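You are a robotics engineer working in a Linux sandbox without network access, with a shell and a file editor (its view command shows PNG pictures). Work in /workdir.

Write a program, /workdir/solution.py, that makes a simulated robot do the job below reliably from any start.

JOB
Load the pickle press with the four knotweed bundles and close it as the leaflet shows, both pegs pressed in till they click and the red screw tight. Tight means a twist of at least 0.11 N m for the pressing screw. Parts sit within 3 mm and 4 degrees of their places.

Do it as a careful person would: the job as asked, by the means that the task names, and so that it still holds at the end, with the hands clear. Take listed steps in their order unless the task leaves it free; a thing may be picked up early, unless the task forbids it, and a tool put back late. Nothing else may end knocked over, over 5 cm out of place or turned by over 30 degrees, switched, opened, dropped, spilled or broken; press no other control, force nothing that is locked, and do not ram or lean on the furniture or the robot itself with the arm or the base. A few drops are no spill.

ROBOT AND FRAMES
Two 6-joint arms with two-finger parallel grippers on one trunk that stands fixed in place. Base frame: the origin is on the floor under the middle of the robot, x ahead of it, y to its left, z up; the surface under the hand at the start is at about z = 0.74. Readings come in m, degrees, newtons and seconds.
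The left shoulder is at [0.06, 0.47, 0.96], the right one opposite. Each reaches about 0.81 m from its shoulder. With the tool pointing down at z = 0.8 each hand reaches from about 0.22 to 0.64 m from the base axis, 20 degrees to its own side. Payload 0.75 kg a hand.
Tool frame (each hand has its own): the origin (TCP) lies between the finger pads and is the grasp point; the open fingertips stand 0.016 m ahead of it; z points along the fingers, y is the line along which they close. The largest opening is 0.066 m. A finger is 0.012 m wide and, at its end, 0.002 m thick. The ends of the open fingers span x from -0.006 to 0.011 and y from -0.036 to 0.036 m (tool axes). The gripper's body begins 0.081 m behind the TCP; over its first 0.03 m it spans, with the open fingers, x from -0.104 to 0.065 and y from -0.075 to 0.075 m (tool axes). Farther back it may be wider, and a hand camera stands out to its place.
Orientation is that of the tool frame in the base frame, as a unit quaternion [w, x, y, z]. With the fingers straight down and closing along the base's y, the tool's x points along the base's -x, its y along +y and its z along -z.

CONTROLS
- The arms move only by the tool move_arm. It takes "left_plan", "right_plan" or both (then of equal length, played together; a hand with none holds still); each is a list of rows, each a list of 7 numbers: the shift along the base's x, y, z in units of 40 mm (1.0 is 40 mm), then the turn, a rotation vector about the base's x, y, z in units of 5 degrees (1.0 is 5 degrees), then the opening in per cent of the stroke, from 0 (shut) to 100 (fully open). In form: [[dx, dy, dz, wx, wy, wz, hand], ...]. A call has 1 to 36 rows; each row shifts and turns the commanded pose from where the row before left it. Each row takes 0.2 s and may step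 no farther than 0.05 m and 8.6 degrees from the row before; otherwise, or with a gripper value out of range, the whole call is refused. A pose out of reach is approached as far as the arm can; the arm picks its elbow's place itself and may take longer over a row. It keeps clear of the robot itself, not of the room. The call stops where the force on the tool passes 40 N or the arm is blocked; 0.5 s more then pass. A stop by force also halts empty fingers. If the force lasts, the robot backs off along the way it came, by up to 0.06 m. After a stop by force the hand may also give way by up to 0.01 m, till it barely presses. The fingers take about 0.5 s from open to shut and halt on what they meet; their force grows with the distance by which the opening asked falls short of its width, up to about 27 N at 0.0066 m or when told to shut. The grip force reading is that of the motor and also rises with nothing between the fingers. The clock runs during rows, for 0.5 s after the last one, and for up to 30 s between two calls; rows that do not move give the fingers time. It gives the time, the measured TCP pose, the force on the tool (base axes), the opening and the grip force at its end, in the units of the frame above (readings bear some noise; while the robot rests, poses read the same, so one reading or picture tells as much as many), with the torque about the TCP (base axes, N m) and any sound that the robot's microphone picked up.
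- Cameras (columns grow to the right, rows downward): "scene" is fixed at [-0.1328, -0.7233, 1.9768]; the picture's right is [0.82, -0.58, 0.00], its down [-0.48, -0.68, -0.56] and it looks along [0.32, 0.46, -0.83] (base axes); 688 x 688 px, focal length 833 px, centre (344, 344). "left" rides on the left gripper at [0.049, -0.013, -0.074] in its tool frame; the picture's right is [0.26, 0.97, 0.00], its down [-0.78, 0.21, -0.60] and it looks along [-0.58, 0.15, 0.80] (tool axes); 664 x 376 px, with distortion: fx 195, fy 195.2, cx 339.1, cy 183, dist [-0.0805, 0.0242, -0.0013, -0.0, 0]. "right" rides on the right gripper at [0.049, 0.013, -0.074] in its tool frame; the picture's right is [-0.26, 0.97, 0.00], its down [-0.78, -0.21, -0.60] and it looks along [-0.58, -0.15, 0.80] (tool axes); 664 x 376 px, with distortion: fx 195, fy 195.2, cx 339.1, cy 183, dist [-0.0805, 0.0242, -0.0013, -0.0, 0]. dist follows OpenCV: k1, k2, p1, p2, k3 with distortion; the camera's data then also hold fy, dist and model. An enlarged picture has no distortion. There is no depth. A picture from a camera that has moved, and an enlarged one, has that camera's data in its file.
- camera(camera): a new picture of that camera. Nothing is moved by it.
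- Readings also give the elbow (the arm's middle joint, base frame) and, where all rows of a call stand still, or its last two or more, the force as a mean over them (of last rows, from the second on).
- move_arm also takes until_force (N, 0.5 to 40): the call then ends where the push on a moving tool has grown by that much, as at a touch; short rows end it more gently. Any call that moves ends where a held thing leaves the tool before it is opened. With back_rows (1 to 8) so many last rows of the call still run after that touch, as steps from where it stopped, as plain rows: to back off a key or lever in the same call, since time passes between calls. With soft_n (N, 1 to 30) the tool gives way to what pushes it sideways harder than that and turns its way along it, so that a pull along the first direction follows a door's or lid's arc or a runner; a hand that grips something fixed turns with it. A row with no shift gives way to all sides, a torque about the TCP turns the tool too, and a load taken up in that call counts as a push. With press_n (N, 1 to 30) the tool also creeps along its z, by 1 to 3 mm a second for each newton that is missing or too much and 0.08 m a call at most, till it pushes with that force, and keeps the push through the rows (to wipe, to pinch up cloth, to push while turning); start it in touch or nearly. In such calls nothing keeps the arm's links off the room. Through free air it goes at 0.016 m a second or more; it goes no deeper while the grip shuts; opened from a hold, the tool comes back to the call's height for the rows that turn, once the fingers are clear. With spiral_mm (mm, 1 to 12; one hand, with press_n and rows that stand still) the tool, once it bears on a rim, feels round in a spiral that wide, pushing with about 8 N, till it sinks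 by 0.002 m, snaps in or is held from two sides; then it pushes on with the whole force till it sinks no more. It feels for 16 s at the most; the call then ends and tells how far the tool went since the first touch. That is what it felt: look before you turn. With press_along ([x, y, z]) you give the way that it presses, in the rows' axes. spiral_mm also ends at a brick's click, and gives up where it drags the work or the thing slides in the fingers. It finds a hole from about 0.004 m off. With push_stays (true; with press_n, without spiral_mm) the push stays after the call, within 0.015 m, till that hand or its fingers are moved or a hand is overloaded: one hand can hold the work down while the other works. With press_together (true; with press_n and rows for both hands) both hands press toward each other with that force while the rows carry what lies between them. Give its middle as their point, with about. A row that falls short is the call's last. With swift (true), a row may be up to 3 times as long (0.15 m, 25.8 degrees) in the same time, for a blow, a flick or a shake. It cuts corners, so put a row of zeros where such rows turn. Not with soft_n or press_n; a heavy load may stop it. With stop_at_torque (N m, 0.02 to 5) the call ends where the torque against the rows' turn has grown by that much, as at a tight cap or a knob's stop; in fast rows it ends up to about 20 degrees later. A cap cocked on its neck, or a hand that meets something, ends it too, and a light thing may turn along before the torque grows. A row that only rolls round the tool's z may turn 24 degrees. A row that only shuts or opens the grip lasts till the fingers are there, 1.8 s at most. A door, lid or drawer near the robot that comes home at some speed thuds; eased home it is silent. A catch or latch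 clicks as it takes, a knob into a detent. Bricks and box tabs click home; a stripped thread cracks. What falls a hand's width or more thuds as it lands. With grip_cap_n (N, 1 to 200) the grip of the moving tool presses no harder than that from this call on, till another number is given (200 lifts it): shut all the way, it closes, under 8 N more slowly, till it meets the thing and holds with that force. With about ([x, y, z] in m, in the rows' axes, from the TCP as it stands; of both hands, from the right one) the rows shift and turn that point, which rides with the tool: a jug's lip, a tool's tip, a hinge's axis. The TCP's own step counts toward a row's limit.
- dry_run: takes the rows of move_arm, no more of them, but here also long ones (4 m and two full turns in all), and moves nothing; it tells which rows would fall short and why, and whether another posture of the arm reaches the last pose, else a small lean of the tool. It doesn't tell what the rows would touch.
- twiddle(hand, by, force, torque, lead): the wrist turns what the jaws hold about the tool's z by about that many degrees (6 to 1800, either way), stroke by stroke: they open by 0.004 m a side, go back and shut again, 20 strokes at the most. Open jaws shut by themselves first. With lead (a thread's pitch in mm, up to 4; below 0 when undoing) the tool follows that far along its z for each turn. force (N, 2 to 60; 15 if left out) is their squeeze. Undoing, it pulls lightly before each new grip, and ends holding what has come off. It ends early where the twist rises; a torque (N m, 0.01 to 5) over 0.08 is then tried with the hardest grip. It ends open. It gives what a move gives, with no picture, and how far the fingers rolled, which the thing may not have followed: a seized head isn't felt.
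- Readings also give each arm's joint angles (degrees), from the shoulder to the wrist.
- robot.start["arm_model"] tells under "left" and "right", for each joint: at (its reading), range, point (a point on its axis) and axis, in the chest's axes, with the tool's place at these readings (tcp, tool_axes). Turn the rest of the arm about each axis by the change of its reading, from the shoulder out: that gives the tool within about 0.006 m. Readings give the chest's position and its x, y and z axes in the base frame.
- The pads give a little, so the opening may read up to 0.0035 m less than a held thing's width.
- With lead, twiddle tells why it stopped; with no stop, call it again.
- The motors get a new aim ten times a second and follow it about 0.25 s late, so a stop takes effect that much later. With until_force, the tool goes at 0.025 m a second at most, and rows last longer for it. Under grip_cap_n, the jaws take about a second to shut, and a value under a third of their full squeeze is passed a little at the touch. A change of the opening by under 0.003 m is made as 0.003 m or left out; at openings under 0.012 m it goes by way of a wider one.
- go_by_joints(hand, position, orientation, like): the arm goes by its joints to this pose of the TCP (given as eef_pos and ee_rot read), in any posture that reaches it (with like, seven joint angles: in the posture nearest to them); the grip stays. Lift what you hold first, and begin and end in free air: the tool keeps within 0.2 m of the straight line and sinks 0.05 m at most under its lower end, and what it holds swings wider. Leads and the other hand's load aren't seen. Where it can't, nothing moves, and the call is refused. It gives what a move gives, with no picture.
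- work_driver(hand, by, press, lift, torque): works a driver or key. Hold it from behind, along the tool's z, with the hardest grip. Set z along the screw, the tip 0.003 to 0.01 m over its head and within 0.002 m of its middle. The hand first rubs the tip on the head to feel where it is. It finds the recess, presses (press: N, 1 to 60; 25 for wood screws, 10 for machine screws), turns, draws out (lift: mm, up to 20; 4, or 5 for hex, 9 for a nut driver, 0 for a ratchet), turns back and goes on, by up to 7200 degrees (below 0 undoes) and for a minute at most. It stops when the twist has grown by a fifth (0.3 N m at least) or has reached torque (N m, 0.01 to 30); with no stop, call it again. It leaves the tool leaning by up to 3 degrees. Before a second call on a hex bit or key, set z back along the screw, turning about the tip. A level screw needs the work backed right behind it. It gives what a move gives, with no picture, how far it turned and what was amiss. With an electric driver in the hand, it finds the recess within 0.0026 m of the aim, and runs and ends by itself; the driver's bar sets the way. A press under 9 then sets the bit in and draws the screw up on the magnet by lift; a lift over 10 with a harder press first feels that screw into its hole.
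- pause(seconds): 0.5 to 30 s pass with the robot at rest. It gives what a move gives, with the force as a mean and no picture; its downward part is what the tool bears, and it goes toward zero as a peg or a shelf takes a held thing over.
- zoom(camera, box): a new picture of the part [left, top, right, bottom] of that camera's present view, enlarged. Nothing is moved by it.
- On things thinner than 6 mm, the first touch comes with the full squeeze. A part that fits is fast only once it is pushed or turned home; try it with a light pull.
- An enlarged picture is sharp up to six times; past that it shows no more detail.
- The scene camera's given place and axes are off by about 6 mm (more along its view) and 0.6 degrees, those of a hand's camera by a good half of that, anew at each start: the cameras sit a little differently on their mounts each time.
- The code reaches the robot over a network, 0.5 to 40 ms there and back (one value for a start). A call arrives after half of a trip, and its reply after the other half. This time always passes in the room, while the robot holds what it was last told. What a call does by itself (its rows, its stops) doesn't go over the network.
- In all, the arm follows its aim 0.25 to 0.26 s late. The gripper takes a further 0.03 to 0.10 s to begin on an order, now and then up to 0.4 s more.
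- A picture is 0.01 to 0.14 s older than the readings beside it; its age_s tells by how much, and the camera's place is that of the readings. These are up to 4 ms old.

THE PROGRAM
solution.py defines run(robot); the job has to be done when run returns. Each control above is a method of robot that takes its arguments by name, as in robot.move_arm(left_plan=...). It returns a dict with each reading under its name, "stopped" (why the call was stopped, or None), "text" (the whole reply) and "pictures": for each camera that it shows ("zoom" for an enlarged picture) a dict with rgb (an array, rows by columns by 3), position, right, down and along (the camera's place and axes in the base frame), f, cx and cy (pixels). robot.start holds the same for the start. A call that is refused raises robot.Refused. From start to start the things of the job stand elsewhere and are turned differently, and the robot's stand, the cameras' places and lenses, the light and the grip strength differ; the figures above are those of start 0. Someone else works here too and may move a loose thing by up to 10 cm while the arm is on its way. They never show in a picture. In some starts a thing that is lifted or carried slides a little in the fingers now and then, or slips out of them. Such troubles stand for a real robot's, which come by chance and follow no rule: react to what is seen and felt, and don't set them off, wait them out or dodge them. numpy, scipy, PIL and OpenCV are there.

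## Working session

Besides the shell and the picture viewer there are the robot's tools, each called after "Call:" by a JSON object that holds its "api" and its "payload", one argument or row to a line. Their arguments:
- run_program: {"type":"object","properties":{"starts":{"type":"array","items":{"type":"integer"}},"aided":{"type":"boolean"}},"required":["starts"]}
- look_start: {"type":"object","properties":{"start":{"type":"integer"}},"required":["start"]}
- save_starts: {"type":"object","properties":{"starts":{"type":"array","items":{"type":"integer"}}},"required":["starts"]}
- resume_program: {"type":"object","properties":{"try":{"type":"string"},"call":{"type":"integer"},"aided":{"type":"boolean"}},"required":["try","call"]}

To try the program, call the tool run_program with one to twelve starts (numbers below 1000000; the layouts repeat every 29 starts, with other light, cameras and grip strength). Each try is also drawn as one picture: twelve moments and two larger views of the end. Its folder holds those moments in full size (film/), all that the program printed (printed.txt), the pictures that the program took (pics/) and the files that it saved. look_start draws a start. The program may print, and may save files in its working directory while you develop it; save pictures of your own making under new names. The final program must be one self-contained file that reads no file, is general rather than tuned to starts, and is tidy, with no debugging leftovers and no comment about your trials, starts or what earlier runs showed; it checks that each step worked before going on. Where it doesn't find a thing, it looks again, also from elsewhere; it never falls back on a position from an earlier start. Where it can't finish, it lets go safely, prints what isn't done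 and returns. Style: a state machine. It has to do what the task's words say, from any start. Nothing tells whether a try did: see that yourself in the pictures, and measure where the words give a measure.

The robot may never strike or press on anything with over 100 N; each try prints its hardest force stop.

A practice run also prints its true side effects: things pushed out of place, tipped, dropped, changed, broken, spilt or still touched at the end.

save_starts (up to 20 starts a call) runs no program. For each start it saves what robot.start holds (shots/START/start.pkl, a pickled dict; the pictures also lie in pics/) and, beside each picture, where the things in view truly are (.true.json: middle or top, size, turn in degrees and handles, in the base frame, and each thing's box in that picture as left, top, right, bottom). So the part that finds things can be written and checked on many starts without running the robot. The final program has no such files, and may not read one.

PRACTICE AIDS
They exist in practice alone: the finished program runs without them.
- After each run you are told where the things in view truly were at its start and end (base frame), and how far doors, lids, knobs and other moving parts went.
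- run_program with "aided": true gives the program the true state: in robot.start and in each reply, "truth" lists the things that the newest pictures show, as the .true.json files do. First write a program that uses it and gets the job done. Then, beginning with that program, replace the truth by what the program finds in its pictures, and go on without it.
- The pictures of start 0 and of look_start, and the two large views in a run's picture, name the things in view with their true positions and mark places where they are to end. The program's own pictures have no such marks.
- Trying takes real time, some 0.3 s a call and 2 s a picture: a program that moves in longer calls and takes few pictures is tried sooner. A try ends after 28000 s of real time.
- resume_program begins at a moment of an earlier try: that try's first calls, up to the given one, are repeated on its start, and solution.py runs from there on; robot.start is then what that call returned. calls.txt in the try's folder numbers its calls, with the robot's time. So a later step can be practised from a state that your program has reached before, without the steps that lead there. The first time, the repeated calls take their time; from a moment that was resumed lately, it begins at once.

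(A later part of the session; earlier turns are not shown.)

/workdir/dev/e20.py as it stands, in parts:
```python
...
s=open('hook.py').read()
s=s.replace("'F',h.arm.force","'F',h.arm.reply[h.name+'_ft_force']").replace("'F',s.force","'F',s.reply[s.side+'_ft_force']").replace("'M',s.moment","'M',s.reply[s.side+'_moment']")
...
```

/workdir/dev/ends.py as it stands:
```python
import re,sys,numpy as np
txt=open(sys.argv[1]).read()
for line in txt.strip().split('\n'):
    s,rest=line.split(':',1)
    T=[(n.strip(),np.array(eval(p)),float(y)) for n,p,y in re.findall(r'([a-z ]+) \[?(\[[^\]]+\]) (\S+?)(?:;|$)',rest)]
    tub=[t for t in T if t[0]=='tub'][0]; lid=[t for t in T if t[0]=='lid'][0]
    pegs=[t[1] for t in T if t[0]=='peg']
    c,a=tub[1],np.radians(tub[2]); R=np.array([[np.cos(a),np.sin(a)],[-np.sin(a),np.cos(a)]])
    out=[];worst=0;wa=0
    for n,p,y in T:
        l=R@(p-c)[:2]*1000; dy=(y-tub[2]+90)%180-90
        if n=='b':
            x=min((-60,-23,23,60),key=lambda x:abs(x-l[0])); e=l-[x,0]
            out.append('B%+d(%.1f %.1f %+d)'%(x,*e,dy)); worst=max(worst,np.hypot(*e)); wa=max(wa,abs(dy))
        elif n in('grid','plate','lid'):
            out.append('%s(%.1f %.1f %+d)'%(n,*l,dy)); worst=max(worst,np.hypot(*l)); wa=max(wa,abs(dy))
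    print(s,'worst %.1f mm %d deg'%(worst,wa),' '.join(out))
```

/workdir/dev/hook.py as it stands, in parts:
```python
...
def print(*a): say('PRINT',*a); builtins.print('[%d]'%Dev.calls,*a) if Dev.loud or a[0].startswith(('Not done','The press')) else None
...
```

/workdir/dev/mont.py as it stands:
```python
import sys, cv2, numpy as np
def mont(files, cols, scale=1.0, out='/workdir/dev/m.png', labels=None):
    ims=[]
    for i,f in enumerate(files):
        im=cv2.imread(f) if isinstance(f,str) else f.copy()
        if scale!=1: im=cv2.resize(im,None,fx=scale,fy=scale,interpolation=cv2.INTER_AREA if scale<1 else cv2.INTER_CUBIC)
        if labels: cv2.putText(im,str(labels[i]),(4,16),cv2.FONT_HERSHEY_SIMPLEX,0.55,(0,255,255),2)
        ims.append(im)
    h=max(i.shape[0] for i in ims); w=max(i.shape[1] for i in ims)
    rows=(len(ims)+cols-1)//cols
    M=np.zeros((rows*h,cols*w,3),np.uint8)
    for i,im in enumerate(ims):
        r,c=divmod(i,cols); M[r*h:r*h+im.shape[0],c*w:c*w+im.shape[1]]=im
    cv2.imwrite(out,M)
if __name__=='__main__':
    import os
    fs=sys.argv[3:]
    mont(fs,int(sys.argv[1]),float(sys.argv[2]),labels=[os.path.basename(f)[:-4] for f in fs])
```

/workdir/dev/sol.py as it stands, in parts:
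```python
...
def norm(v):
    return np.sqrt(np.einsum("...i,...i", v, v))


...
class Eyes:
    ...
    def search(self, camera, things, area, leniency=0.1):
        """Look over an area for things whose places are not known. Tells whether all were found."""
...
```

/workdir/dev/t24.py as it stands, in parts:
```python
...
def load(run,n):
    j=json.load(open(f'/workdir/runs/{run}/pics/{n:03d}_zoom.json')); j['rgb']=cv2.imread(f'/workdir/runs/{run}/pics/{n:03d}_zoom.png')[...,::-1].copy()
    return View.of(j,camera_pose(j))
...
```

```bash
cd /workdir; cat src/f_eyes.py
```

```text
# ---------------------------------------------------------------- finding things

WORK_AREA = np.array([[0.16, -0.68], [0.9, 0.72]])
LEAST_MARKED = {TUB: 0.6, GRID: 0.7, PLATE: 0.45, LID: 0.6, BUNDLE: 0.45}


class Eyes:
    """Takes pictures of things and keeps the map up to date."""

    def __init__(self, cameras, things):
        self.cameras, self.things = cameras, things
        self.map = Map(cameras, things)
        self.let_downs = []  # shapes and places at which a hand's camera found none of them

    def support(self, points):
        """Height of the table or board under each point."""
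        heights = np.full(len(points), TABLE)
        for board in self.things:
            if board.shape in BOARDS and board.known:
                over = (abs(apply(inverse(board.pose), points)[:, :2]) < board.shape.boxes[0, 1, :2]).all(1)
                heights[over] = BOARD_TOP
        return heights

    def resting(self, shape, at, level=True):
        """The pose of a thing that lies about there, and the covariance of that guess."""
        heights = np.array([TABLE])
        if shape not in (*BOARDS, LEAFLET):
            heights = self.support(apply(at, grown(shape.points, 3 * MM)))
        at = moved(at, UP * (heights.mean() + shape.rest[2, 3] - at[2, 3]))
        lean = 8 if shape.radius < 0.06 else 2.5
        if level and np.ptp(heights) == 0:
            return at, spread((60, 60, 0.6), (0.4, 0.4, 30)) + spread(0, (0, 0, 7 * (shape is SCREW)), at)
        return at, spread((60, 60, 5), (lean, lean, 30))

    def _clear(self, camera, view, thing, strict=False):
        """Mark in a view what may stand in front of a thing or be taken for it; if strict, also what is half clear."""
        camera.mask(view, held=thing is not None and thing.carrier is camera)
        others = [other for other in self.things if other.known and other is not thing
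                  and other.shape not in BOARDS and other.carrier is not camera]
        view.blockers = [(other.pose, other.shape.boxes if strict else other.shape.opaque) for other in others]
        view.blockers += [(at, shape.boxes) for shape, at in self._robot_parts(camera)]
        view.twins = [other.pose[:3, 3] for other in others if thing is not None and other.shape is thing.shape]
        return view

    def _robot_parts(self, camera):
        """The shapes and poses of the parts of the robot that may come between a camera and the table."""
        hands = [hand for hand in self.cameras if isinstance(hand, Hand) and hand is not camera]
        return [(ROBOT_BODY, np.eye(4))] + [part for hand in hands for part in hand.obstacles(hand.pose)]

    def picture(self, camera, thing, poses, margin):
        """A close view that shows a thing at any of some poses and a margin (m) round it, or None."""
        points = apply(np.array(poses), thing.shape.bounds).reshape(-1, 1, 3)
        box = camera.box_around((points + margin * np.array([X, -X, Y, -Y])).reshape(-1, 3))
        if box is None:
            return None
        view = camera.view(box)
        distance = norm(poses[0][:3, 3] - view.camera[:3, 3])
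        return self._clear(camera, view.coarser(distance / thing.shape.grain), thing)

    @staticmethod
    def seek(view, shape, poses, span, axes=(X, Y)):
        """The pose that suits a view best, among some poses shifted by up to span along two axes."""
        distance = norm(poses[0][:3, 3] - view.camera[:3, 3])
        step = max(span / 12, 2 * distance / view.focal)
        return Sweep(view, shape.guises[0], step, distance).peaks(poses, axes, span)[0][1]

    def scatter(self, view, shape, expected, prior):
        """A few poses that suit a view, out of many that are spread over a prior."""
        ray = unit(expected[:3, 3] - view.camera[:3, 3])
        twists = np.random.default_rng(0).multivariate_normal(np.zeros(6), 2 * prior, (3, 16))
        twists[..., :3] = (twists[..., :3] @ ray)[..., None] * ray
        axes = align(UP, ray).T[:2]
        span = np.clip(3 * np.sqrt(np.linalg.eigvalsh(axes @ prior[:3, :3] @ axes.T)[-1]), 8 * MM, 0.04)
        return [self.seek(view, shape, [nudged(expected, twist) for twist in group], span, axes) for group in twists]

    def measure(self, camera, thing, expected, prior, span, swing):
        """Fit a thing in a close picture, seeking it within span (m) and swing (degrees) on the level."""
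        shape = thing.shape
        count = int(np.radians(swing) * shape.radius / max(span / 6, 2 * MM))
        poses = [turned(expected, UP, angle) for angle in np.linspace(-swing, swing, 2 * count + 3)[1:-1]]
        view = self.picture(camera, thing, poses, max(span + 2 * MM, 8 * MM + 0.15 * shape.radius))
        return view and Fit.best(view, shape, expected, prior, (None, self.seek(view, shape, poses, span)))

    @staticmethod
    def convincing(fit, shape):
        return fit is not None and fit.merit() >= shape.fair - 0.23 and fit.shown >= 0.06 and fit.surprise < 6

    def _astray(self, view, thing, prior):
        """How far a thing may have slid or tipped unnoticed, and where a view suggests that it is then."""
        shape, at = thing.shape, thing.pose
        if isinstance(thing.carrier, Hand):
            tool, swivel = thing.carrier.pose, shape in (PLATE, LID)
            pinch, slide = tool @ shift(2.6, 0, 10), 4 + 0.1 * norm(thing.local[:3, 3]) / MM
            poses = [pinch @ spin(Y, pitch) @ inverse(pinch) @ at @ spin(UP, yaw)
                     for pitch in range(-18, 19, 6) for yaw in (range(-20, 21, 5) if swivel else [0])]
            return (spread((slide, 0.6, slide), (1.5, 8, 1.5), tool) + spread(0, (0, 0, 8 * swivel), at),
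                    [self.seek(view, shape, group, 9 * MM, tool[:3, ::2].T[:2]) for group in (poses, [at])])
        if thing.carrier and shape is SCREW:
            poses = [turned(at, UP, yaw) for yaw in range(-90, 90, 6)]
            return spread(3, (3, 3, 40)), [self.seek(view, shape, poses, 8 * MM)]
        doubt = spread((4, 4, 5), (4, 4, 4))
        return doubt, self.scatter(view, shape, at, prior + doubt)

    def observe(self, camera, thing, firm=False):
        """Look for a thing where the map has it, or unless firm, near there. Corrects the map; tells if it is there."""
        shape = thing.shape
        for _ in range(2):
            prior, rows = self.map.doubt(camera, thing)
            ray = unit((thing.pose - camera.pose @ camera.mount)[:3, 3])
            flatten = np.column_stack([np.eye(2), ray[:2] / max(-ray[2], 0.4)])
            span = np.clip(3 * np.sqrt(np.linalg.eigvalsh(flatten @ prior[:3, :3] @ flatten.T)[-1]), 4 * MM, 0.05)
            swing = np.clip(3 * np.degrees(np.sqrt(prior[5, 5])), 1, 25)
            expected = thing.pose
            fit = self.measure(camera, thing, expected, prior, span, swing)
            if fit is None:
                return False
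            if gap(expected, thing.pose)[0] > 0.15 * MM:  # the picture has shown that the hand crept with its load
                prior, rows = self.map.doubt(camera, thing)
                fit = Fit.best(fit.view, shape, thing.pose, prior, (None, fit.pose))
            if fit.match < shape.fair and thing.carrier is not camera:
                guesses = self.scatter(fit.view, shape, thing.pose, prior)
                fit = max(fit, Fit.best(fit.view, shape, thing.pose, prior, guesses), key=Fit.merit)
            if (fit.match < shape.fair or fit.surprise > 3.5) and not firm:
                doubt, guesses = self._astray(fit.view, thing, prior)
                other = Fit.best(fit.view, shape, thing.pose, prior + doubt, [fit.pose, *guesses])
                gain = other.merit() - fit.merit() + 0.1 * (fit.surprise > 3.5)
                seated = isinstance(thing.carrier, Thing) and shape in (GRID, PLATE)
                if gain > 0.4 * (1 - shape.fair) + 0.03 + 0.07 * seated and other.match > shape.fair - 0.1:
                    self.map.loosen(thing, doubt)
                    fit, prior = other, prior + doubt
            if not self.convincing(fit, shape):
                return False
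            self.map.absorb(fit, prior, rows)
            if span < 0.4 * shape.radius:
                break
        return True

    def pinpoint(self, hand, thing, point):
        """Bring a hand's camera into step with the part of a thing round a point. Tells whether that is there."""
        box = hand.box_around(point + block(24, 24, 12))
        if box is None:
            return False
        view = hand.view(box)
        ray = point - view.camera[:3, 3]
        view = self._clear(hand, view.coarser(norm(ray) / (0.17 * MM)), thing)
        self.map.loosen(hand, spread((1.2, 1.2, 0.2), 0, pose(align(UP, ray))))
        prior, rows = self.map.doubt(hand, thing)
        fit = Fit(view, thing.shape, thing.pose, prior)
        if fit.match > 0.6:
            self.map.absorb(fit, prior, rows)
        return fit.match > 0.6

    def _sketch(self, hand, thing=None):
        """An empty view from a hand, with what would be in its way."""
        blank = np.zeros((*hand.size[::-1] // 2, 3), np.uint8)
        view = View(blank, hand.lens["f"] / 2.1, hand.size / 4, hand.pose @ hand.mount)
        return self._clear(hand, view, thing, strict=True)

    def shares(self, hand, tools, thing, at, blockers=()):
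        """How much of a thing's outline at a pose a hand would see from each of some tool poses."""
        view, shares = self._sketch(hand, thing), []
        view.blockers += [(place, shape.opaque) for shape, place in blockers]
        for tool in tools:
            view.camera = tool @ hand.mount
            shown, whole = (len(view.outline(thing.shape, at, 3, whole)[0]) for whole in (False, True))
            shares.append(min(shown / max(whole, 1), 0.92))
        return np.array(shares)

    def chances(self, hand, tools, spots):
        """How likely a hand is to notice a small thing at each of some spots, from each of some tool poses."""
        view = self._sketch(hand)
        view.hidden = cv2.dilate(view.hidden, np.ones((15, 15), np.uint8))
        view.blockers = [(thing.pose, thing.shape.boxes) for thing in self.things
                         if thing.known and thing.shape in (TUB, LIDDED_TUB, LEAFLET)]
        chances = np.zeros((len(tools), len(spots)))
        for row, tool in zip(chances, tools):
            view.camera = tool @ hand.mount
            shown = np.flatnonzero(view.inside(view.project(spots), 10))
            x, y = view.project(spots[shown]).astype(int).T
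            shown = shown[(view.hidden[y, x] == 0) & ~view.blocked(spots[shown])]
            row[shown] = np.clip((0.47 - norm(spots[shown] - view.camera[:3, 3])) / 0.14, 0, 1)
        return chances

    @staticmethod
    def candidates(view, shape, area, lies):
        """Likely poses (score, pose) of a shape within an area, at any yaw in one of some lies; the best first."""
        eye = view.camera[:3, 3]
        cell = np.clip(0.3 * (eye[2] - TABLE), 0.06, 0.36)
        step = max(2 * MM, shape.radius / (36 if shape is TUB else 22))
        yaws = np.arange(0, shape.period, min(np.degrees(2 * step / shape.radius), 12))
        counts = np.ceil((area[1] - area[0]) / cell).astype(int)
        half = (area[1] - area[0]) / counts / 2
        sweeps, found, clutter = {}, [], 0.8 * (shape is PEG)
        for index in np.ndindex(*counts):
            middle = np.r_[area[0] + (2 * np.array(index) + 1) * half, TABLE + 4 * MM]
            seen = apply(inverse(view.camera), middle)
            if seen[2] < 0.04 or not view.inside(view.pixels(seen), -cell * view.focal / seen[2] / 2):
                continue
            band = round(2 * np.log2(seen[2]))
            if band not in sweeps:
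                sweeps[band] = Sweep(view, shape, step, 2 ** (band / 2))
            poses = [moved(spin(UP, yaw) @ lie, middle) for yaw in yaws for lie in lies]
            found += sweeps[band].peaks(poses, (X, Y), half.max(), 6, 24 if shape.radius < 0.06 else 48, clutter)
        return sorted((peak for peak in found if peak[0] > 0.28 - 0.13 * clutter), key=lambda peak: -peak[0])

    def _taken(self, shape, at):
        """Whether a pose lies off the table or where something else is; the leaflet faces the robot from the back."""
        boards, border = shape in BOARDS, min(0.7 * shape.radius, 0.12)
        if (at[:2, 3] < WORK_AREA[0] + border).any() or (at[:2, 3] > WORK_AREA[1] - border).any():
            return True
        if shape is LEAFLET and (at[0, 3] < WORK_AREA[:, 0].mean() - 0.04 or at[0, 2] > -0.6):
            return True
        return any(box_distance(other.pose, other.shape.boxes, at[:3, 3])
                   < (60 if boards else 9 if other.shape is shape else 2) * MM
                   for other in self.things if other.known and (other.shape in BOARDS) == boards)

    @staticmethod
    def quality(fit, shape, shown):
        """How much better than fair a fit is, where some share of the outline ought to show."""
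        return (fit.match - shape.fair - 0.5 * max(shown - fit.shown, 0) - (fit.surprise > 6)
                - 0.6 * max(LEAST_MARKED.get(shape, 0) - fit.marked, 0))

    def examine(self, camera, thing, at):
        """Take a close look at a candidate. Tells the quality of its fit, that fit, and whether it lies level."""
        shape = thing.shape
        expected, prior = self.resting(shape, at)
        fit = self.measure(camera, thing, expected, prior + self.map.height_doubt(camera),
                           8 * MM + 0.13 * shape.radius, 20 if shape.radius < 0.06 else 4)
        if fit is None:
            return -np.inf, None, True
        options = [(fit, True)]
        for level, flip in [(False, 0)] + [(True, 180)] * (shape is PRESS_BOARD):
            guess = turned(fit.pose, UP, flip)
            expected, prior = self.resting(shape, guess, level)
            guesses = [guess]
            if shape.radius < 0.06 and isinstance(camera, Hand) and 0.35 < fit.match < shape.fair:
                for pitch in (-22, -11, 11, 22):
                    poses = [turned(expected @ spin(X, pitch), UP, yaw) for yaw in (-8, 0, 8)]
                    guesses.append(self.seek(fit.view, shape, poses, 12 * MM))
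            options.append((Fit.best(fit.view, shape, expected, prior + self.map.height_doubt(camera), guesses), level))
        return max(((self.quality(fit, shape, 0.8) - 0.07 * (not level), fit, level) for fit, level in options),
                   key=lambda verdict: verdict[0])

    def adopt(self, camera, thing, fit, level):
        """Put a thing on the map where a fit has it."""
        shape, found = thing.shape, fit.pose
        if shape.period == 180 and thing.last_seen is not None and found[:3, 0] @ thing.last_seen[:3, 0] < 0:
            found = found @ spin(UP, 180)
        flat = moved(spin(UP, yaw_of(found)) @ shape.rest, found[:3, 3])
        self.map.enter(thing, *self.resting(shape, flat, level))
        prior, rows = self.map.doubt(camera, thing)
        self.map.absorb(Fit.best(fit.view, shape, thing.pose, prior, [found]), prior, rows)

    def overview(self, camera, things):
        """A wide view, without the robot, in which to seek some things."""
        for twin in self.things:
            if isinstance(camera, Hand) and twin.known and not twin.carrier and any(
                    twin.shape is thing.shape for thing in things):
                self.observe(camera, twin, firm=True)
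        view = camera.wide_view()
        camera.mask(view)
        for shape, at in self._robot_parts(camera):
            view.hide(shape.solids, at)
        return view

    def search(self, camera, things, area, leniency=0.1):
        """Look over an area for things whose places are not known. Tells whether all were found."""
        view = self.overview(camera, things)
        for shape in dict.fromkeys(thing.shape for thing in things):
            missing = [thing for thing in things if thing.shape is shape and not thing.known]
            for other in self.things:
                if missing and other.known and other.shape not in BOARDS:
                    pieces = other.shape.solids if other.shape in (LEAFLET, BUNDLE) else other.shape.blocks
                    view.hide(pieces, other.pose)
            tried, doubtful = [], []
            for _, at in self.candidates(view, shape, area, [shape.rest]) if missing else []:
                if self._taken(shape, at) or any(norm(at[:3, 3] - spot) < 0.015 for spot in tried):
                    continue
                tried.append(at[:3, 3])
                quality, fit, level = self.examine(camera, missing[0], at)
                if not isinstance(camera, Hand):
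                    quality -= 0.2 * sum(norm(at[:2, 3] - spot) < 0.025
                                         for kind, spot in self.let_downs if kind is shape)
                if quality > 0.04 and not self._taken(shape, fit.pose):
                    self.adopt(camera, missing.pop(0), fit, level)
                elif quality > -leniency:
                    doubtful.append((quality, fit, level))
                if not missing or len(tried) >= (9 if shape.radius < 0.06 else 6):
                    break
            for _, fit, level in sorted(doubtful, key=lambda verdict: -verdict[0]):
                if missing and not self._taken(shape, fit.pose):
                    self.adopt(camera, missing.pop(0), fit, level)
        return all(thing.known for thing in things)

    def rummage(self, hand, thing, room, leniency):
        """Look round where a thing was last seen for it lying on or in something else in a room, level or not."""
        shape, middle = thing.shape, thing.last_seen[:2, 3]
        view = self.overview(hand, [thing])
        for twin in self.things:
            if twin.known and twin.shape is shape:
                view.hide(shape.solids, twin.pose)
        tilts = [(X, 0), (X, 20), (X, -20), (X, 45), (X, -45), (Y, 20), (Y, -20)] + [(X, 90)] * (shape in (PEG, SCREW))
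        best = (-leniency, None)
        for height in range(4, 70, 16):
            lies = [raised(turned(shape.rest, axis, degrees), height) for axis, degrees in tilts]
            peaks = self.candidates(view, shape, np.array([middle - 0.09, middle + 0.09]), lies)
            for at in [at for _, at in peaks if abs(room.distance(apply(at, shape.skin))) < 12 * MM][:2]:
                prior = spread((60, 60, 12), (14, 14, 30))
                fit = self.measure(hand, thing, at, prior, 10 * MM, 12)
                if fit is not None:
                    guesses = self.scatter(fit.view, shape, fit.pose, spread(4, 7))
                    fit = Fit.best(fit.view, shape, at, prior, [fit.pose, *guesses])
                    afloat = abs(room.distance(apply(fit.pose, shape.skin)) + 2 * MM)
                    quality = self.quality(fit, shape, 0.5) - 20 * max(afloat - 5 * MM, 0) + min(fit.merit(), 0)
                    best = max(best, (quality, fit), key=lambda verdict: verdict[0])
        if best[1] is not None:
            handy = UP + unit((hand.arm.shoulder - best[1].pose[:3, 3]) * [1, 1, 0]) / 2
            rolls = range(0, 360, {PEG: 10, SCREW: 180}.get(shape, 360))
            found = max((best[1].pose @ spin(UP, roll) for roll in rolls), key=lambda at: at[:3, 1] @ handy)
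            self.map.enter(thing, found, spread(8, 8), beside=hand)
            if not self.observe(hand, thing, firm=True):
                self.map.forget(thing)
```

```bash
cd /workdir; cat dev/endcheck.py; cat runs/075_start128/printed.txt; wc -l runs/075_start128/calls.txt; python3 - <<'E'
import json,glob,re
R='runs/075_start128'
calls=[l.split() for l in open(R+'/calls.txt')]
z=[c for c in calls if c[3]=='zoom']
fs=sorted(glob.glob(R+'/pics/*_zoom.json'),key=lambda f:int(re.findall(r'(\d+)_zoom',f)[0]))
print(len(z),len(fs))
last=None
for c,f in zip(z,fs):
    j=json.load(open(f))
    p=[round(x,2) for x in j['position']]
    if 130<int(c[0])<640 and p!=last and (last is None or j['position'][2]>1.0):
        print(c[0],c[1],f.split('/')[-1][:-10],[round(x,3) for x in j['position']],[round(x,2) for x in j['along']],round(j['f']))
    last=p
print([ (c[0],c[1]) for c in calls if c[3].startswith('go')])
E
```

```text
import numpy as np
def run(robot):
    seen = {}
    def look():
        for cam in ("left", "right", "scene"):
            for t in robot.camera(camera=cam).get("truth", []):
                seen[t["name"], tuple(t["centre"])] = t
    look()
    tub = [t for t in seen.values() if "tub" in t["name"]][0]
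    for side, s in (("left", 1), ("right", -1)):
        if sum("bundle" == t["name"][-6:] for t in seen.values()) < 4:
            for step in range(2):
                robot.move_arm(**{side + "_plan": [[0.5, 0, 0.2, 0, 0, 0, 100]] * 3})
                look()
    a = np.radians(tub["yaw"]); R = np.array([[np.cos(a), np.sin(a)], [-np.sin(a), np.cos(a)]])
    out = []
    for t in seen.values():
        if "board" not in t["name"] and "leaflet" not in t["name"]:
            p = R @ np.subtract(t["centre"], tub["centre"])[:2] * 1000
            out.append("%s(%.1f %.1f z%s y%d t%s)" % (t["name"].split()[-1], *p, t["centre"][2], (t["yaw"] - tub["yaw"] + 90) % 180 - 90, t["tilt"]))
    print(" ".join(sorted(out)))
Trying to stand the tub within easy reach: the tub met something on the way down
Trying to lay the four bundles on the grid: the bundle does not sit in its place
Trying to lay the four bundles on the grid: the left arm cannot follow the way
The press is loaded and closed, both pegs have clicked and the screw is tight.
876 runs/075_start128/calls.txt
423 423
150 222.3 176 [0.49, -0.154, 1.022] [-0.26, 0.9, -0.34] 475
153 232.9 180 [0.353, 0.148, 1.032] [0.55, -0.54, -0.64] 366
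157 238.2 184 [0.49, -0.154, 1.021] [-0.27, 0.9, -0.33] 624
166 246.3 194 [0.49, -0.153, 1.021] [-0.27, 0.9, -0.33] 629
174 253.1 202 [0.49, -0.153, 1.02] [-0.27, 0.9, -0.33] 629
185 262.5 214 [0.49, -0.153, 1.02] [-0.27, 0.9, -0.33] 624
190 274.1 220 [0.262, 0.152, 1.064] [0.55, -0.48, -0.69] 366
419 564.9 461 [0.277, 0.138, 1.017] [0.55, -0.46, -0.69] 347
460 619.9 504 [0.24, -0.131, 1.023] [0.63, 0.69, -0.36] 448
467 633.8 511 [0.241, -0.131, 1.026] [0.62, 0.7, -0.35] 457
474 639.8 519 [0.241, -0.131, 1.027] [0.62, 0.7, -0.34] 466
479 642.6 524 [0.241, -0.131, 1.027] [0.62, 0.71, -0.34] 469
487 648.6 532 [0.241, -0.131, 1.028] [0.62, 0.71, -0.34] 472
491 662.6 536 [0.289, -0.027, 1.017] [0.48, 0.53, -0.7] 347
627 851.1 677 [0.317, 0.269, 1.036] [0.47, -0.81, -0.36] 464
636 871.3 686 [0.319, 0.268, 1.037] [0.48, -0.81, -0.35] 1130
[('1', '0.7'), ('2', '1.5'), ('603', '818.9'), ('652', '888.3'), ('729', '997.0'), ('793', '1078.6'), ('813', '1115.2'), ('815', '1117.0'), ('822', '1135.2'), ('824', '1137.1'), ('831', '1155.9'), ('833', '1157.5'), ('840', '1176.2'), ('842', '1178.0'), ('849', '1196.2'), ('851', '1197.8'), ('858', '1216.3'), ('860', '1218.1'), ('867', '1230.1'), ('868', '1230.8'), ('872', '1234.7')]
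```

View /workdir/runs/075_start127/pics/280_zoom.png

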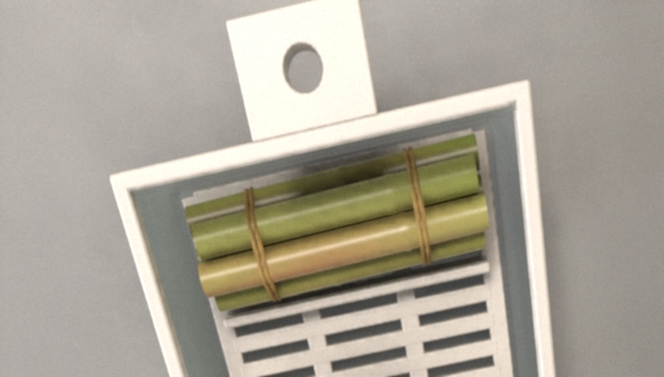

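```bash
cd /workdir; cat > dev/truthnow.py <<'E'
import numpy as np
def run(robot):
    seen = {}
    for cam in ("left", "right", "scene"):
        for t in robot.camera(camera=cam).get("truth", []):
            seen[t["name"], tuple(t["centre"])] = t
    tub = [t for t in seen.values() if "tub" in t["name"]][0]
    a = np.radians(tub["yaw"]); R = np.array([[np.cos(a), np.sin(a)], [-np.sin(a), np.cos(a)]])
    out = []
    for t in seen.values():
        if t["name"].split()[-1] in ("bundle", "grid"):
            p = R @ np.subtract(t["centre"], tub["centre"])[:2] * 1000
            out.append("%s(%.1f %.1f z%s y%d t%s)" % (t["name"].split()[-1], *p, t["centre"][2], (t["yaw"] - tub["yaw"] + 90) % 180 - 90, t["tilt"]))
    print(tub["centre"], tub["yaw"], " ".join(sorted(out)))
E
cp dev/truthnow.py solution.py
```

```text
(no output)
```

Call:
{"api": "resume_program", "payload": {
  "try": "075_start127",
  "call": 244,
  "aided": true
}}

```text
start 127: the program ran to its end; ended at 346 s after 3 calls; force stops 0; side effects: none; picture: runs/077_start127/film.png
truly, at the start (base frame, m): pickle press tub middle [0.508, 0.165, 0.773], turned -96.0 degrees; drain grid middle [0.476, 0.366, 0.761], turned 0.0 degrees; knotweed bundle middle [0.395, 0.488, 0.762], turned 2.0 degrees; knotweed bundle middle [0.449, 0.493, 0.762], turned -2.0 degrees; knotweed bundle middle [0.503, 0.489, 0.762], turned 1.0 degrees; knotweed bundle middle [0.579, 0.502, 0.762], turned 3.0 degrees; pressing plate middle [0.483, -0.03, 0.758], turned -4.0 degrees; pickle press lid middle [0.474, -0.15, 0.761], turned -4.0 degrees; locking peg middle [0.298, -0.371, 0.75], turned -114.0 degrees; locking peg middle [0.371, -0.397, 0.75], turned 73.0 degrees; pressing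 screw middle [0.439, -0.311, 0.753], turned 96.0 degrees; pickle press board middle [0.475, -0.134, 0.754], turned -94.0 degrees; knotweed bundle board middle [0.476, 0.428, 0.744], turned -90.0 degrees
truly, at the end (base frame, m): pickle press tub middle [0.427, 0.143, 0.773], turned 162.0 degrees; drain grid middle [0.427, 0.143, 0.757], turned 162.0 degrees; knotweed bundle middle [0.482, 0.124, 0.762], turned 164.0 degrees; knotweed bundle middle [0.368, 0.161, 0.762], turned -16.0 degrees; knotweed bundle middle [0.503, 0.489, 0.762], turned 1.0 degrees; knotweed bundle middle [0.579, 0.502, 0.762], turned 3.0 degrees; pressing plate middle [0.483, -0.03, 0.758], turned -4.0 degrees; pickle press lid middle [0.474, -0.15, 0.761], turned -4.0 degrees; locking peg middle [0.298, -0.371, 0.75], turned -114.0 degrees; locking peg middle [0.371, -0.397, 0.75], turned 73.0 degrees; pressing screw middle [0.439, -0.311, 0.753], turned 96.0 degrees; pickle press leaflet middle [0.729, 0.186, 0.873], turned -88.0 degrees; knotweed bundle board middle [0.476, 0.428, 0.744], turned -90.0 degrees; pickle press board middle [0.475, -0.134, 0.754], turned -94.0 degrees
[0.427, 0.143, 0.773] 162.0 bundle(-33.6 -388.4 z0.762 y21 t0) bundle(-58.2 1.1 z0.762 y2 t0) bundle(34.6 -352.6 z0.762 y19 t0) bundle(61.7 1.1 z0.762 y2 t0) grid(0.0 0.0 z0.757 y0 t0)
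```

Call:
{"api": "resume_program", "payload": {
  "try": "075_start128",
  "call": 491,
  "aided": true
}}

```text
start 128: the program ran to its end; ended at 663 s after 3 calls; force stops 0; side effects: none; picture: runs/078_start128/film.png
truly, at the start (base frame, m): pickle press tub middle [0.42, 0.105, 0.773], turned -92.0 degrees; drain grid middle [0.468, 0.291, 0.761], turned 172.0 degrees; knotweed bundle middle [0.299, 0.48, 0.762], turned 13.0 degrees; knotweed bundle middle [0.372, 0.443, 0.762], turned -3.0 degrees; knotweed bundle middle [0.426, 0.439, 0.762], turned 0.0 degrees; knotweed bundle middle [0.526, 0.482, 0.759], turned 60.0 degrees; pressing plate middle [0.416, -0.084, 0.758], turned -1.0 degrees; pickle press lid middle [0.414, -0.204, 0.761], turned -1.0 degrees; locking peg middle [0.658, -0.265, 0.75], turned -114.0 degrees; locking peg middle [0.379, -0.338, 0.758], turned 57.0 degrees; pressing screw middle [0.5, -0.419, 0.753], turned 150.0 degrees; pickle press board middle [0.414, -0.188, 0.754], turned -91.0 degrees; pickle press leaflet middle [0.679, 0.08, 0.873], turned -91.0 degrees; knotweed bundle board middle [0.399, 0.378, 0.744], turned -91.0 degrees
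truly, at the end (base frame, m): pickle press tub middle [0.354, 0.066, 0.773], turned -179.0 degrees; drain grid middle [0.355, 0.068, 0.757], turned -179.0 degrees; knotweed bundle middle [0.332, 0.068, 0.762], turned 1.0 degrees; knotweed bundle middle [0.416, 0.07, 0.762], turned -177.0 degrees; knotweed bundle middle [0.294, 0.068, 0.762], turned 1.0 degrees; knotweed bundle middle [0.377, 0.066, 0.762], turned 1.0 degrees; pressing plate middle [0.416, -0.084, 0.758], turned -1.0 degrees; pickle press lid middle [0.414, -0.204, 0.761], turned -1.0 degrees; locking peg middle [0.658, -0.265, 0.75], turned -114.0 degrees; locking peg middle [0.379, -0.338, 0.758], turned 57.0 degrees; pressing screw middle [0.5, -0.419, 0.753], turned 150.0 degrees; pickle press board middle [0.414, -0.188, 0.754], turned -91.0 degrees; pickle press leaflet middle [0.679, 0.08, 0.873], turned -91.0 degrees; knotweed bundle board middle [0.399, 0.378, 0.744], turned -91.0 degrees
[0.354, 0.066, 0.773] -179.0 bundle(-23.0 0.4 z0.762 y0 t0) bundle(-62.1 -2.9 z0.762 y2 t0) bundle(22.0 -2.4 z0.762 y0 t0) bundle(60.0 -3.0 z0.762 y0 t0) grid(-1.0 -2.0 z0.757 y0 t0)
```

```bash
cd /workdir; cp dev/final_v3.py solution.py; ls dev/e0*.txt; python3 dev/ends.py dev/e069.txt; python3 dev/ends.py dev/e075.txt; ls runs | awk -F_ '{print $1}' | uniq -c | tail -32 | awk '{printf "%s:%s ", $2,$1}'; grep -h "SITS" runs/076_start12*/dev.txt | cut -c1-160 | tail -40
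```

```text
dev/e069.txt
dev/e075.txt
113 worst 2.2 mm 2 deg grid(-0.1 1.0 +0) B+60(-1.9 -1.0 +2) B-60(-1.1 -0.2 +1) B+23(-0.1 2.2 +1) B-23(0.0 -1.2 +0) plate(0.0 0.0 +0) lid(0.0 0.0 +0)
114 worst 2.1 mm 1 deg grid(0.9 1.1 +0) B-60(0.8 -0.2 +1) B+60(-0.8 0.2 +0) B-23(1.0 -0.9 +1) B+23(2.1 0.2 +1) plate(1.0 0.1 +0) lid(-0.1 1.0 +0)
115 worst 1.7 mm 1 deg grid(0.0 0.0 +0) B+60(-1.0 -1.0 +0) B-60(-0.0 -1.0 +1) B+23(-1.0 -1.4 +0) B-23(-1.0 -0.6 +0) plate(0.0 0.0 +0) lid(-1.0 -1.0 +0)
116 worst 2.1 mm 1 deg grid(-0.9 -1.1 +0) B-60(-1.3 1.7 -1) B+60(0.2 -0.8 +0) B-23(-1.0 -0.7 +1) B+23(-0.9 -0.5 -1) plate(0.1 -2.0 -1) lid(-1.0 -0.1 -1)
117 worst 2.3 mm 3 deg grid(-1.9 1.2 +0) B-60(-2.3 0.5 -1) B+60(0.4 0.7 -3) B-23(-1.1 0.5 -2) B+23(0.3 1.6 +0) plate(0.1 1.0 +0) lid(-1.0 0.1 -1)
118 worst 2.2 mm 1 deg grid(2.2 0.5 +0) B-60(0.1 -0.5 +0) B+60(0.6 -0.7 +0) B-23(0.2 -0.5 -1) plate(-0.2 -1.0 +0) lid(0.0 0.0 -1)
119 worst 1.4 mm 1 deg grid(-0.9 -0.3 +0) B+60(1.4 -0.0 +0) B-60(0.9 -0.3 +0) B+23(0.1 0.5 +1) B-23(0.5 0.7 +1) plate(0.0 0.0 +0) lid(0.9 0.3 +0)
120 worst 1.9 mm 1 deg grid(1.0 -1.0 +0) B+23(0.1 -1.2 +0) B-60(-0.1 1.9 +0) B+60(0.0 0.1 +1) B-23(1.0 0.2 +0) plate(-1.0 -1.0 +0) lid(-0.0 1.0 +0)
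121 worst 2.2 mm 1 deg grid(0.0 0.0 +0) B-60(-2.1 0.8 +0) B+60(1.0 0.1 -1) B+23(0.0 -0.2 +0) plate(-0.0 1.0 +0) lid(1.0 1.0 -1)
122 worst 1.4 mm 2 deg grid(1.0 1.0 +1) B-60(1.0 -0.1 +2) B+60(-0.0 1.1 +2) B-23(-1.0 -0.8 +2) B+23(1.0 0.8 +1) plate(-1.0 -0.0 +0) lid(-0.0 1.0 +0)
123 worst 2.0 mm 1 deg grid(-1.1 0.9 +0) B-60(-1.5 0.5 +0) B+60(1.3 1.5 +0) B-23(-1.2 0.1 +1) B+23(-0.9 0.7 +1) plate(0.0 0.0 +0) lid(0.0 0.0 +0)
124 worst 1.4 mm 1 deg grid(-0.0 -1.0 +0) B-60(-1.0 -1.0 +0) B+60(-1.0 -0.0 +1) B-23(-0.0 -1.0 +1) B+23(1.0 -1.0 +0) plate(-1.0 0.0 +0) lid(-0.0 -1.0 +0)
125 worst 1.4 mm 0 deg grid(-0.9 1.1 +0) B+60(0.2 0.8 +0) B-60(-0.1 1.2 +0) B-23(-0.1 -0.4 +0) B+23(-1.0 -0.5 +0) plate(1.0 -0.1 +0) lid(0.1 1.0 +0)
126 worst 2.3 mm 1 deg grid(-1.1 0.9 +0) B+23(0.1 0.0 +0) B-60(1.8 -0.1 +0) B-23(-2.0 -1.2 +1) B+60(-0.8 0.2 +0) plate(0.1 -1.0 +0) lid(0.0 0.0 +0)
128 worst 3.8 mm 2 deg grid(-0.9 -1.1 +0) B+23(-0.9 -1.8 +1) B-60(-1.9 -3.2 +2) B+60(-0.8 -2.9 +0) B-23(-0.0 -0.2 +0) plate(0.0 0.0 +0) lid(-1.0 -0.1 +0)
129 worst 1.6 mm 1 deg grid(0.0 1.0 +0) B-23(0.0 0.8 +1) B-60(-0.1 -0.9 +0) B+60(1.0 -0.1 -1) B+23(1.1 1.2 +0) plate(1.0 -0.0 +0) lid(0.0 0.0 +0)
130 worst 3.0 mm 1 deg grid(1.3 -0.6 +0) B-23(0.9 0.2 +0) B+23(-0.9 -0.2 +0) B+60(0.1 -0.5 -1) B-60(-2.3 0.8 -1) plate(0.9 -2.9 +0) lid(-1.0 -0.3 +0)
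131 worst 2.2 mm 1 deg grid(0.0 1.0 +0) B+60(0.0 1.0 +0) B-60(2.0 1.0 +1) B+23(-1.0 -0.4 +0) B-23(0.0 0.4 +1) plate(0.0 1.0 +0) lid(-1.0 0.0 +0)
132 worst 1.0 mm 1 deg grid(0.0 0.0 +0) B+60(0.4 -0.4 +1) B-60(0.5 0.6 +1) B+23(-0.2 0.3 +1) B-23(-0.8 -0.6 +0) plate(-1.0 -0.3 +0) lid(0.0 0.0 +0)
047:1 048:1 049:1 050:1 051:6 052:4 053:4 054:1 055:6 056:8 057:7 058:7 059:1 060:1 061:7 062:1 063:10 064:1 065:10 066:1 067:1 068:1 069:10 070:1 071:1 072:1 073:1 074:1 075:10 076:3 077:1 078:1 
```

```bash
cd /workdir; awk '{print $3}' runs/076_start127/dev.txt | sort | uniq -c | sort -rn | head -30; grep -E "REVIEW|SIT|sits" runs/076_start127/dev.txt | cut -c1-170 | head -20; wc -l dev/z_dev.py 2>/dev/null; ls dev | tr '\n' ' '
```

```text
    348 measure
    129 line
     97 inhand
     91 travel
     63 settle
     62 grip
     38 direct
     36 SIGHT
     23 refit
     21 examine
     17 STATE
     16 lowered
     15 TOOK
     14 FOUND
     12 pinpoint
     12 REVIEW
     12 ALL
     11 WATCHER
     10 cands
      7 LAID
      6 push
      6 TWIST
      4 relay
      4 UNSEEN
      3 STANDS
      2 calib
      2 SOUND
      2 PRINT
      2 KEY
      2 CLICK
[66 100] SITE [0.43 0.14] -17.0
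[129 176] REVIEW True grid [-1.1 -0.2  4. ] yaw 0.2 tilt 0.1 TRUE [-1.  -0.3  4. ] yaw 0 tilt 0
[183 250] REVIEW True bundle [61.  -0.5 21.8] yaw 0.3 tilt 0.1 TRUE [61.3 -1.1 22. ] yaw 0 tilt 0
[253 333] REVIEW False bundle [-61.6   0.1  21.7] yaw 3.1 tilt 0.6 TRUE [-62.3   0.8  22. ] yaw 3 tilt 0
[260 348] REVIEW False bundle [-62.3  -0.1  21.7] yaw 2.9 tilt 0.1 TRUE [-62.3   0.8  22. ] yaw 3 tilt 0
[300 399] REVIEW True bundle [-59.   -0.4  21.5] yaw -0.0 tilt 0.1 TRUE [-58.8  -0.2  22. ] yaw 0 tilt 0
[352 467] REVIEW True bundle [22.7  0.3 21.9] yaw 0.9 tilt 0.1 TRUE [22.8  1.1 22. ] yaw 1 tilt 0
[398 528] REVIEW True bundle [-23.7   1.   21.4] yaw 0.4 tilt 0.1 TRUE [-23.1  -0.1  22. ] yaw 0 tilt 0
[403 539] REVIEW True bundle [-23.5   0.5  21.7] yaw 0.4 tilt 0.1 TRUE [-23.1  -0.1  22. ] yaw 0 tilt 0
[405 539] REVIEW True bundle [22.8  1.1 21.7] yaw 1.5 tilt 0.4 TRUE [22.8  1.1 22. ] yaw 1 tilt 0
[407 539] REVIEW True bundle [-59.   -0.2  21.7] yaw 0.4 tilt 0.1 TRUE [-58.8  -0.2  22. ] yaw 0 tilt 0
[409 539] REVIEW True bundle [61.9 -1.1 21.8] yaw 0.3 tilt 0.0 TRUE [62.3 -0.8 22. ] yaw 0 tilt 0
[464 604] REVIEW True plate [-1.  -0.3 35.1] yaw -0.1 tilt 0.5 TRUE [-1.  -0.3 35.5] yaw 0 tilt 0
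__pycache__ base.py brief.sh build.py dev.txt e069.txt e075.txt e10.py e11.py e12.py e13.py e14.py e15.py e16.py e17.py e18.py e19.py e20.py e21.py e22.py e23.py e24.py e25.py e5.py e6.py e7.py e8.py e9.py e_009_start15.pkl e_009_start18.pkl e_009_start4.pkl ed.py edata.py emodel.py endcheck.py ends.py eng0.py ent.py fin.py final_safe1.py final_v2.py final_v3.py fingerfit.py fn.sh hook.py lag.py lib0.py m.png m1.png mont.py od.py off.py pic.py plot.py rect.py rel.py rel2.py rel3.py rel4.py shapefit.py shapefit2.py sol.py src_v1 src_v10 src_v11 src_v2 src_v3 src_v4 src_v5 src_v6 src_v7 src_v8 src_v9 sum.sh t1.py t10.py t11.py t12.py t13.py t14.py t15.py t16.py t17.py t18.py t19.py t2.py t20.py t21.py t22.py t23.py t24.py t25.py t26.py t27.py t28.py t29.py t3.py t30.py t31.py t32.py t33.py t34.py t35.py t36.py t4.py t40.py t41.py t5.py t6.py t7.py t8.py t9.py t_body.py t_push.py truthnow.py truths.py u1.py u2.py u3.py u4.py u5.py u6.py u7.py u8.py u9.py x1.py x10.py x11.py x12.py x13.py x14.py x15.py x16.py x17.py x18.py x2.py x3.py x4.py x5.py x6.py x7.py x8.py x9.py 
```

```bash
cd /workdir/runs/075_start128/pics; python3 /workdir/dev/mont.py 3 0.66 536_zoom.png 537_zoom.png 538_zoom.png 539_zoom.png 540_zoom.png 541_zoom.png 542_zoom.png 543_zoom.png 544_zoom.png; ls 53* 54* 55* | grep png | tr '\n' ' '
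```

```text
530_zoom.png 531_zoom.png 532_zoom.png 533_zoom.png 536_zoom.png 537_zoom.png 538_zoom.png 539_zoom.png 540_zoom.png 541_zoom.png 542_zoom.png 543_zoom.png 544_zoom.png 548_zoom.png 551_zoom.png 556_zoom.png 559_zoom.png 
```

View /workdir/dev/m.png

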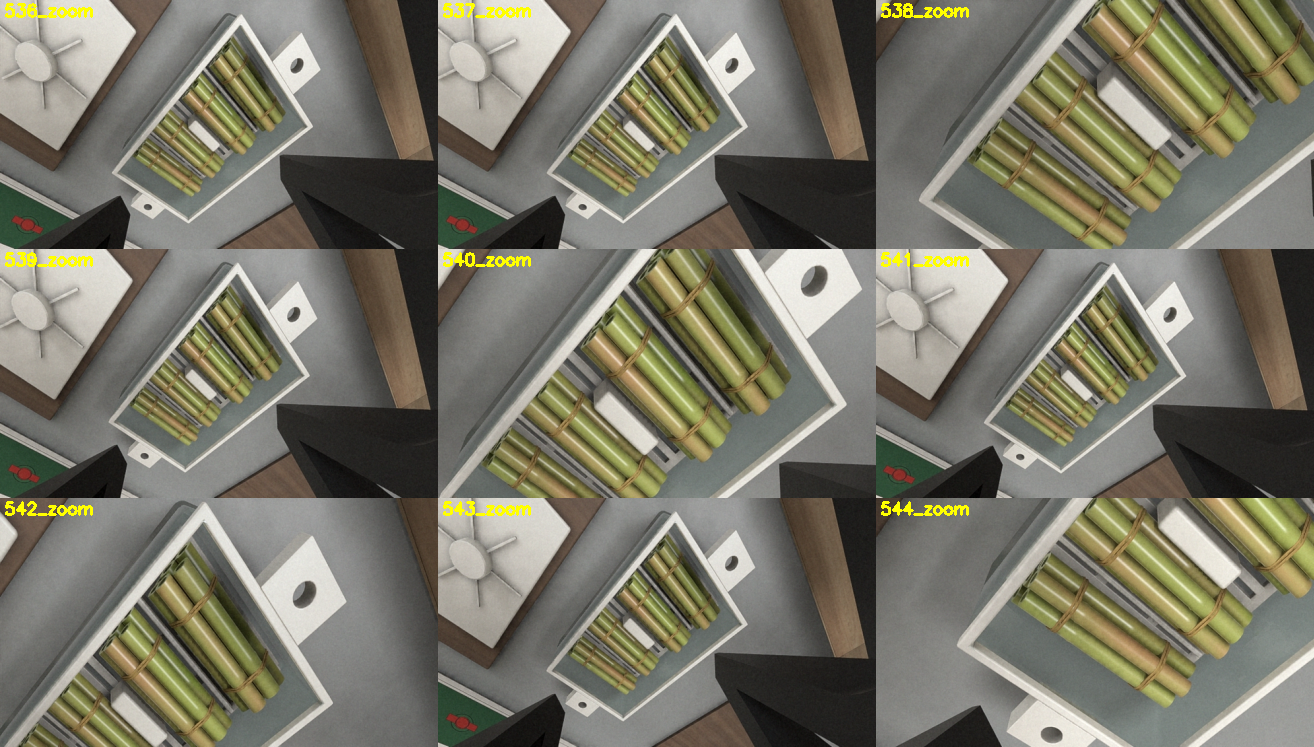

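```bash
cd /workdir; cat > dev/rev.py <<'E'
import re,glob,sys,numpy as np
rows=[];fin=[]
for f in sorted(glob.glob('runs/0[567]*/dev.txt')):
    L=[l for l in open(f) if 'REVIEW' in l and 'bundle' in l and 'TRUE' in l]
    R=[]
    for l in L:
        m=re.search(r'\[(\d+) (\d+)\] REVIEW (\w+) bundle \[(.*?)\] yaw (\S+) tilt \S+ TRUE \[(.*?)\] yaw (\S+)',l)
        if not m: continue
        e=np.array(m[4].split(),float);t=np.array(m[6].split(),float)
        if np.linalg.norm(e-t)>8: continue
        R.append((int(m[2]),m[3]=='True',e,t,f))
    times=[r[0] for r in R]
    for r in R:
        (fin if sum(abs(t-r[0])<=1 for t in times)>=4 else rows).append(r)
for name,S in (('single',rows),('final',fin)):
    d=np.array([r[2]-r[3] for r in S]); t=np.array([r[3] for r in S])
    print(name,len(S),'err sd',d.std(0).round(2),'p95',np.percentile(abs(d),95,axis=0).round(1),'max',abs(d).max(0).round(1))
    ok=np.array([r[1] for r in S])
    seat=np.where(abs(t[:,0])>40,60,23)*np.sign(t[:,0])
    off=np.c_[t[:,0]-seat,t[:,1]]
    print('  accepted true off sd',off[ok].std(0).round(2),'n>2.5',(np.linalg.norm(off[ok],axis=1)>2.5).sum(),'n>3',(np.linalg.norm(off[ok],axis=1)>3).sum(),'of',ok.sum())
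    if name=='final':
        for r,o in zip(S,off):
            if r[1] and np.linalg.norm(o)>2.6: print('   ',r[4],r[0],r[2],r[3])
        g={}
        for r in S: g.setdefault((r[4],r[0]//3),[]).append(r[2]-r[3])
        m=np.array([np.mean(v,0) for v in g.values() if len(v)==4]); print('  common-mode sd',m.std(0).round(2),len(m), 'max',abs(m).max(0).round(1))
E
python3 dev/rev.py
```

```text
single 392 err sd [0.53 0.64 0.26] p95 [1.  1.2 0.6] max [1.8 2.7 4.2]
  accepted true off sd [1.21 0.87] n>2.5 12 n>3 8 of 270
final 288 err sd [0.5  0.59 0.05] p95 [0.9 1.3 0.4] max [2.1 1.7 0.5]
  accepted true off sd [1.24 0.94] n>2.5 15 n>3 9 of 267
    runs/052_start3/dev.txt 513 [63.  -0.1 21.7] [62.2 -1.5 22. ]
    runs/052_start6/dev.txt 546 [-62.2   0.5  21.6] [-62.8  -0.2  22. ]
    runs/056_start28/dev.txt 698 [62.   1.3 21.6] [63.9  1.  22. ]
    runs/057_start16/dev.txt 681 [63.7  0.2 21.7] [64.   0.4 22. ]
    runs/057_start16/dev.txt 681 [25.8  0.7 21.8] [27.  0. 22.]
    runs/057_start2/dev.txt 640 [62.3 -1.3 21.7] [62.1 -2.8 22. ]
    runs/057_start24/dev.txt 592 [62.2 -0.1 21.7] [63.  1. 22.]
    runs/059_start16/dev.txt 759 [-61.5   0.   21.7] [-62.3  -1.3  22. ]
    runs/059_start16/dev.txt 817 [-61.8  -1.3  21.6] [-62.1  -2.2  22. ]
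    runs/059_start16/dev.txt 907 [62.2 -1.5 21.8] [62.6 -2.8 22. ]
    runs/060_start16/dev.txt 689 [-25.3  -0.7  21.7] [-25.7  -1.6  22. ]
    runs/063_start74/dev.txt 595 [61.8 -1.2 21.7] [61.7 -2.  22. ]
    runs/063_start80/dev.txt 502 [60.5 -1.4 21.7] [61.1 -2.9 22. ]
    runs/065_start92/dev.txt 906 [-58.4   0.9  21.7] [-57.6   1.3  22. ]
  common-mode sd [0.36 0.43 0.04] 72 max [0.9 1.2 0.4]
```

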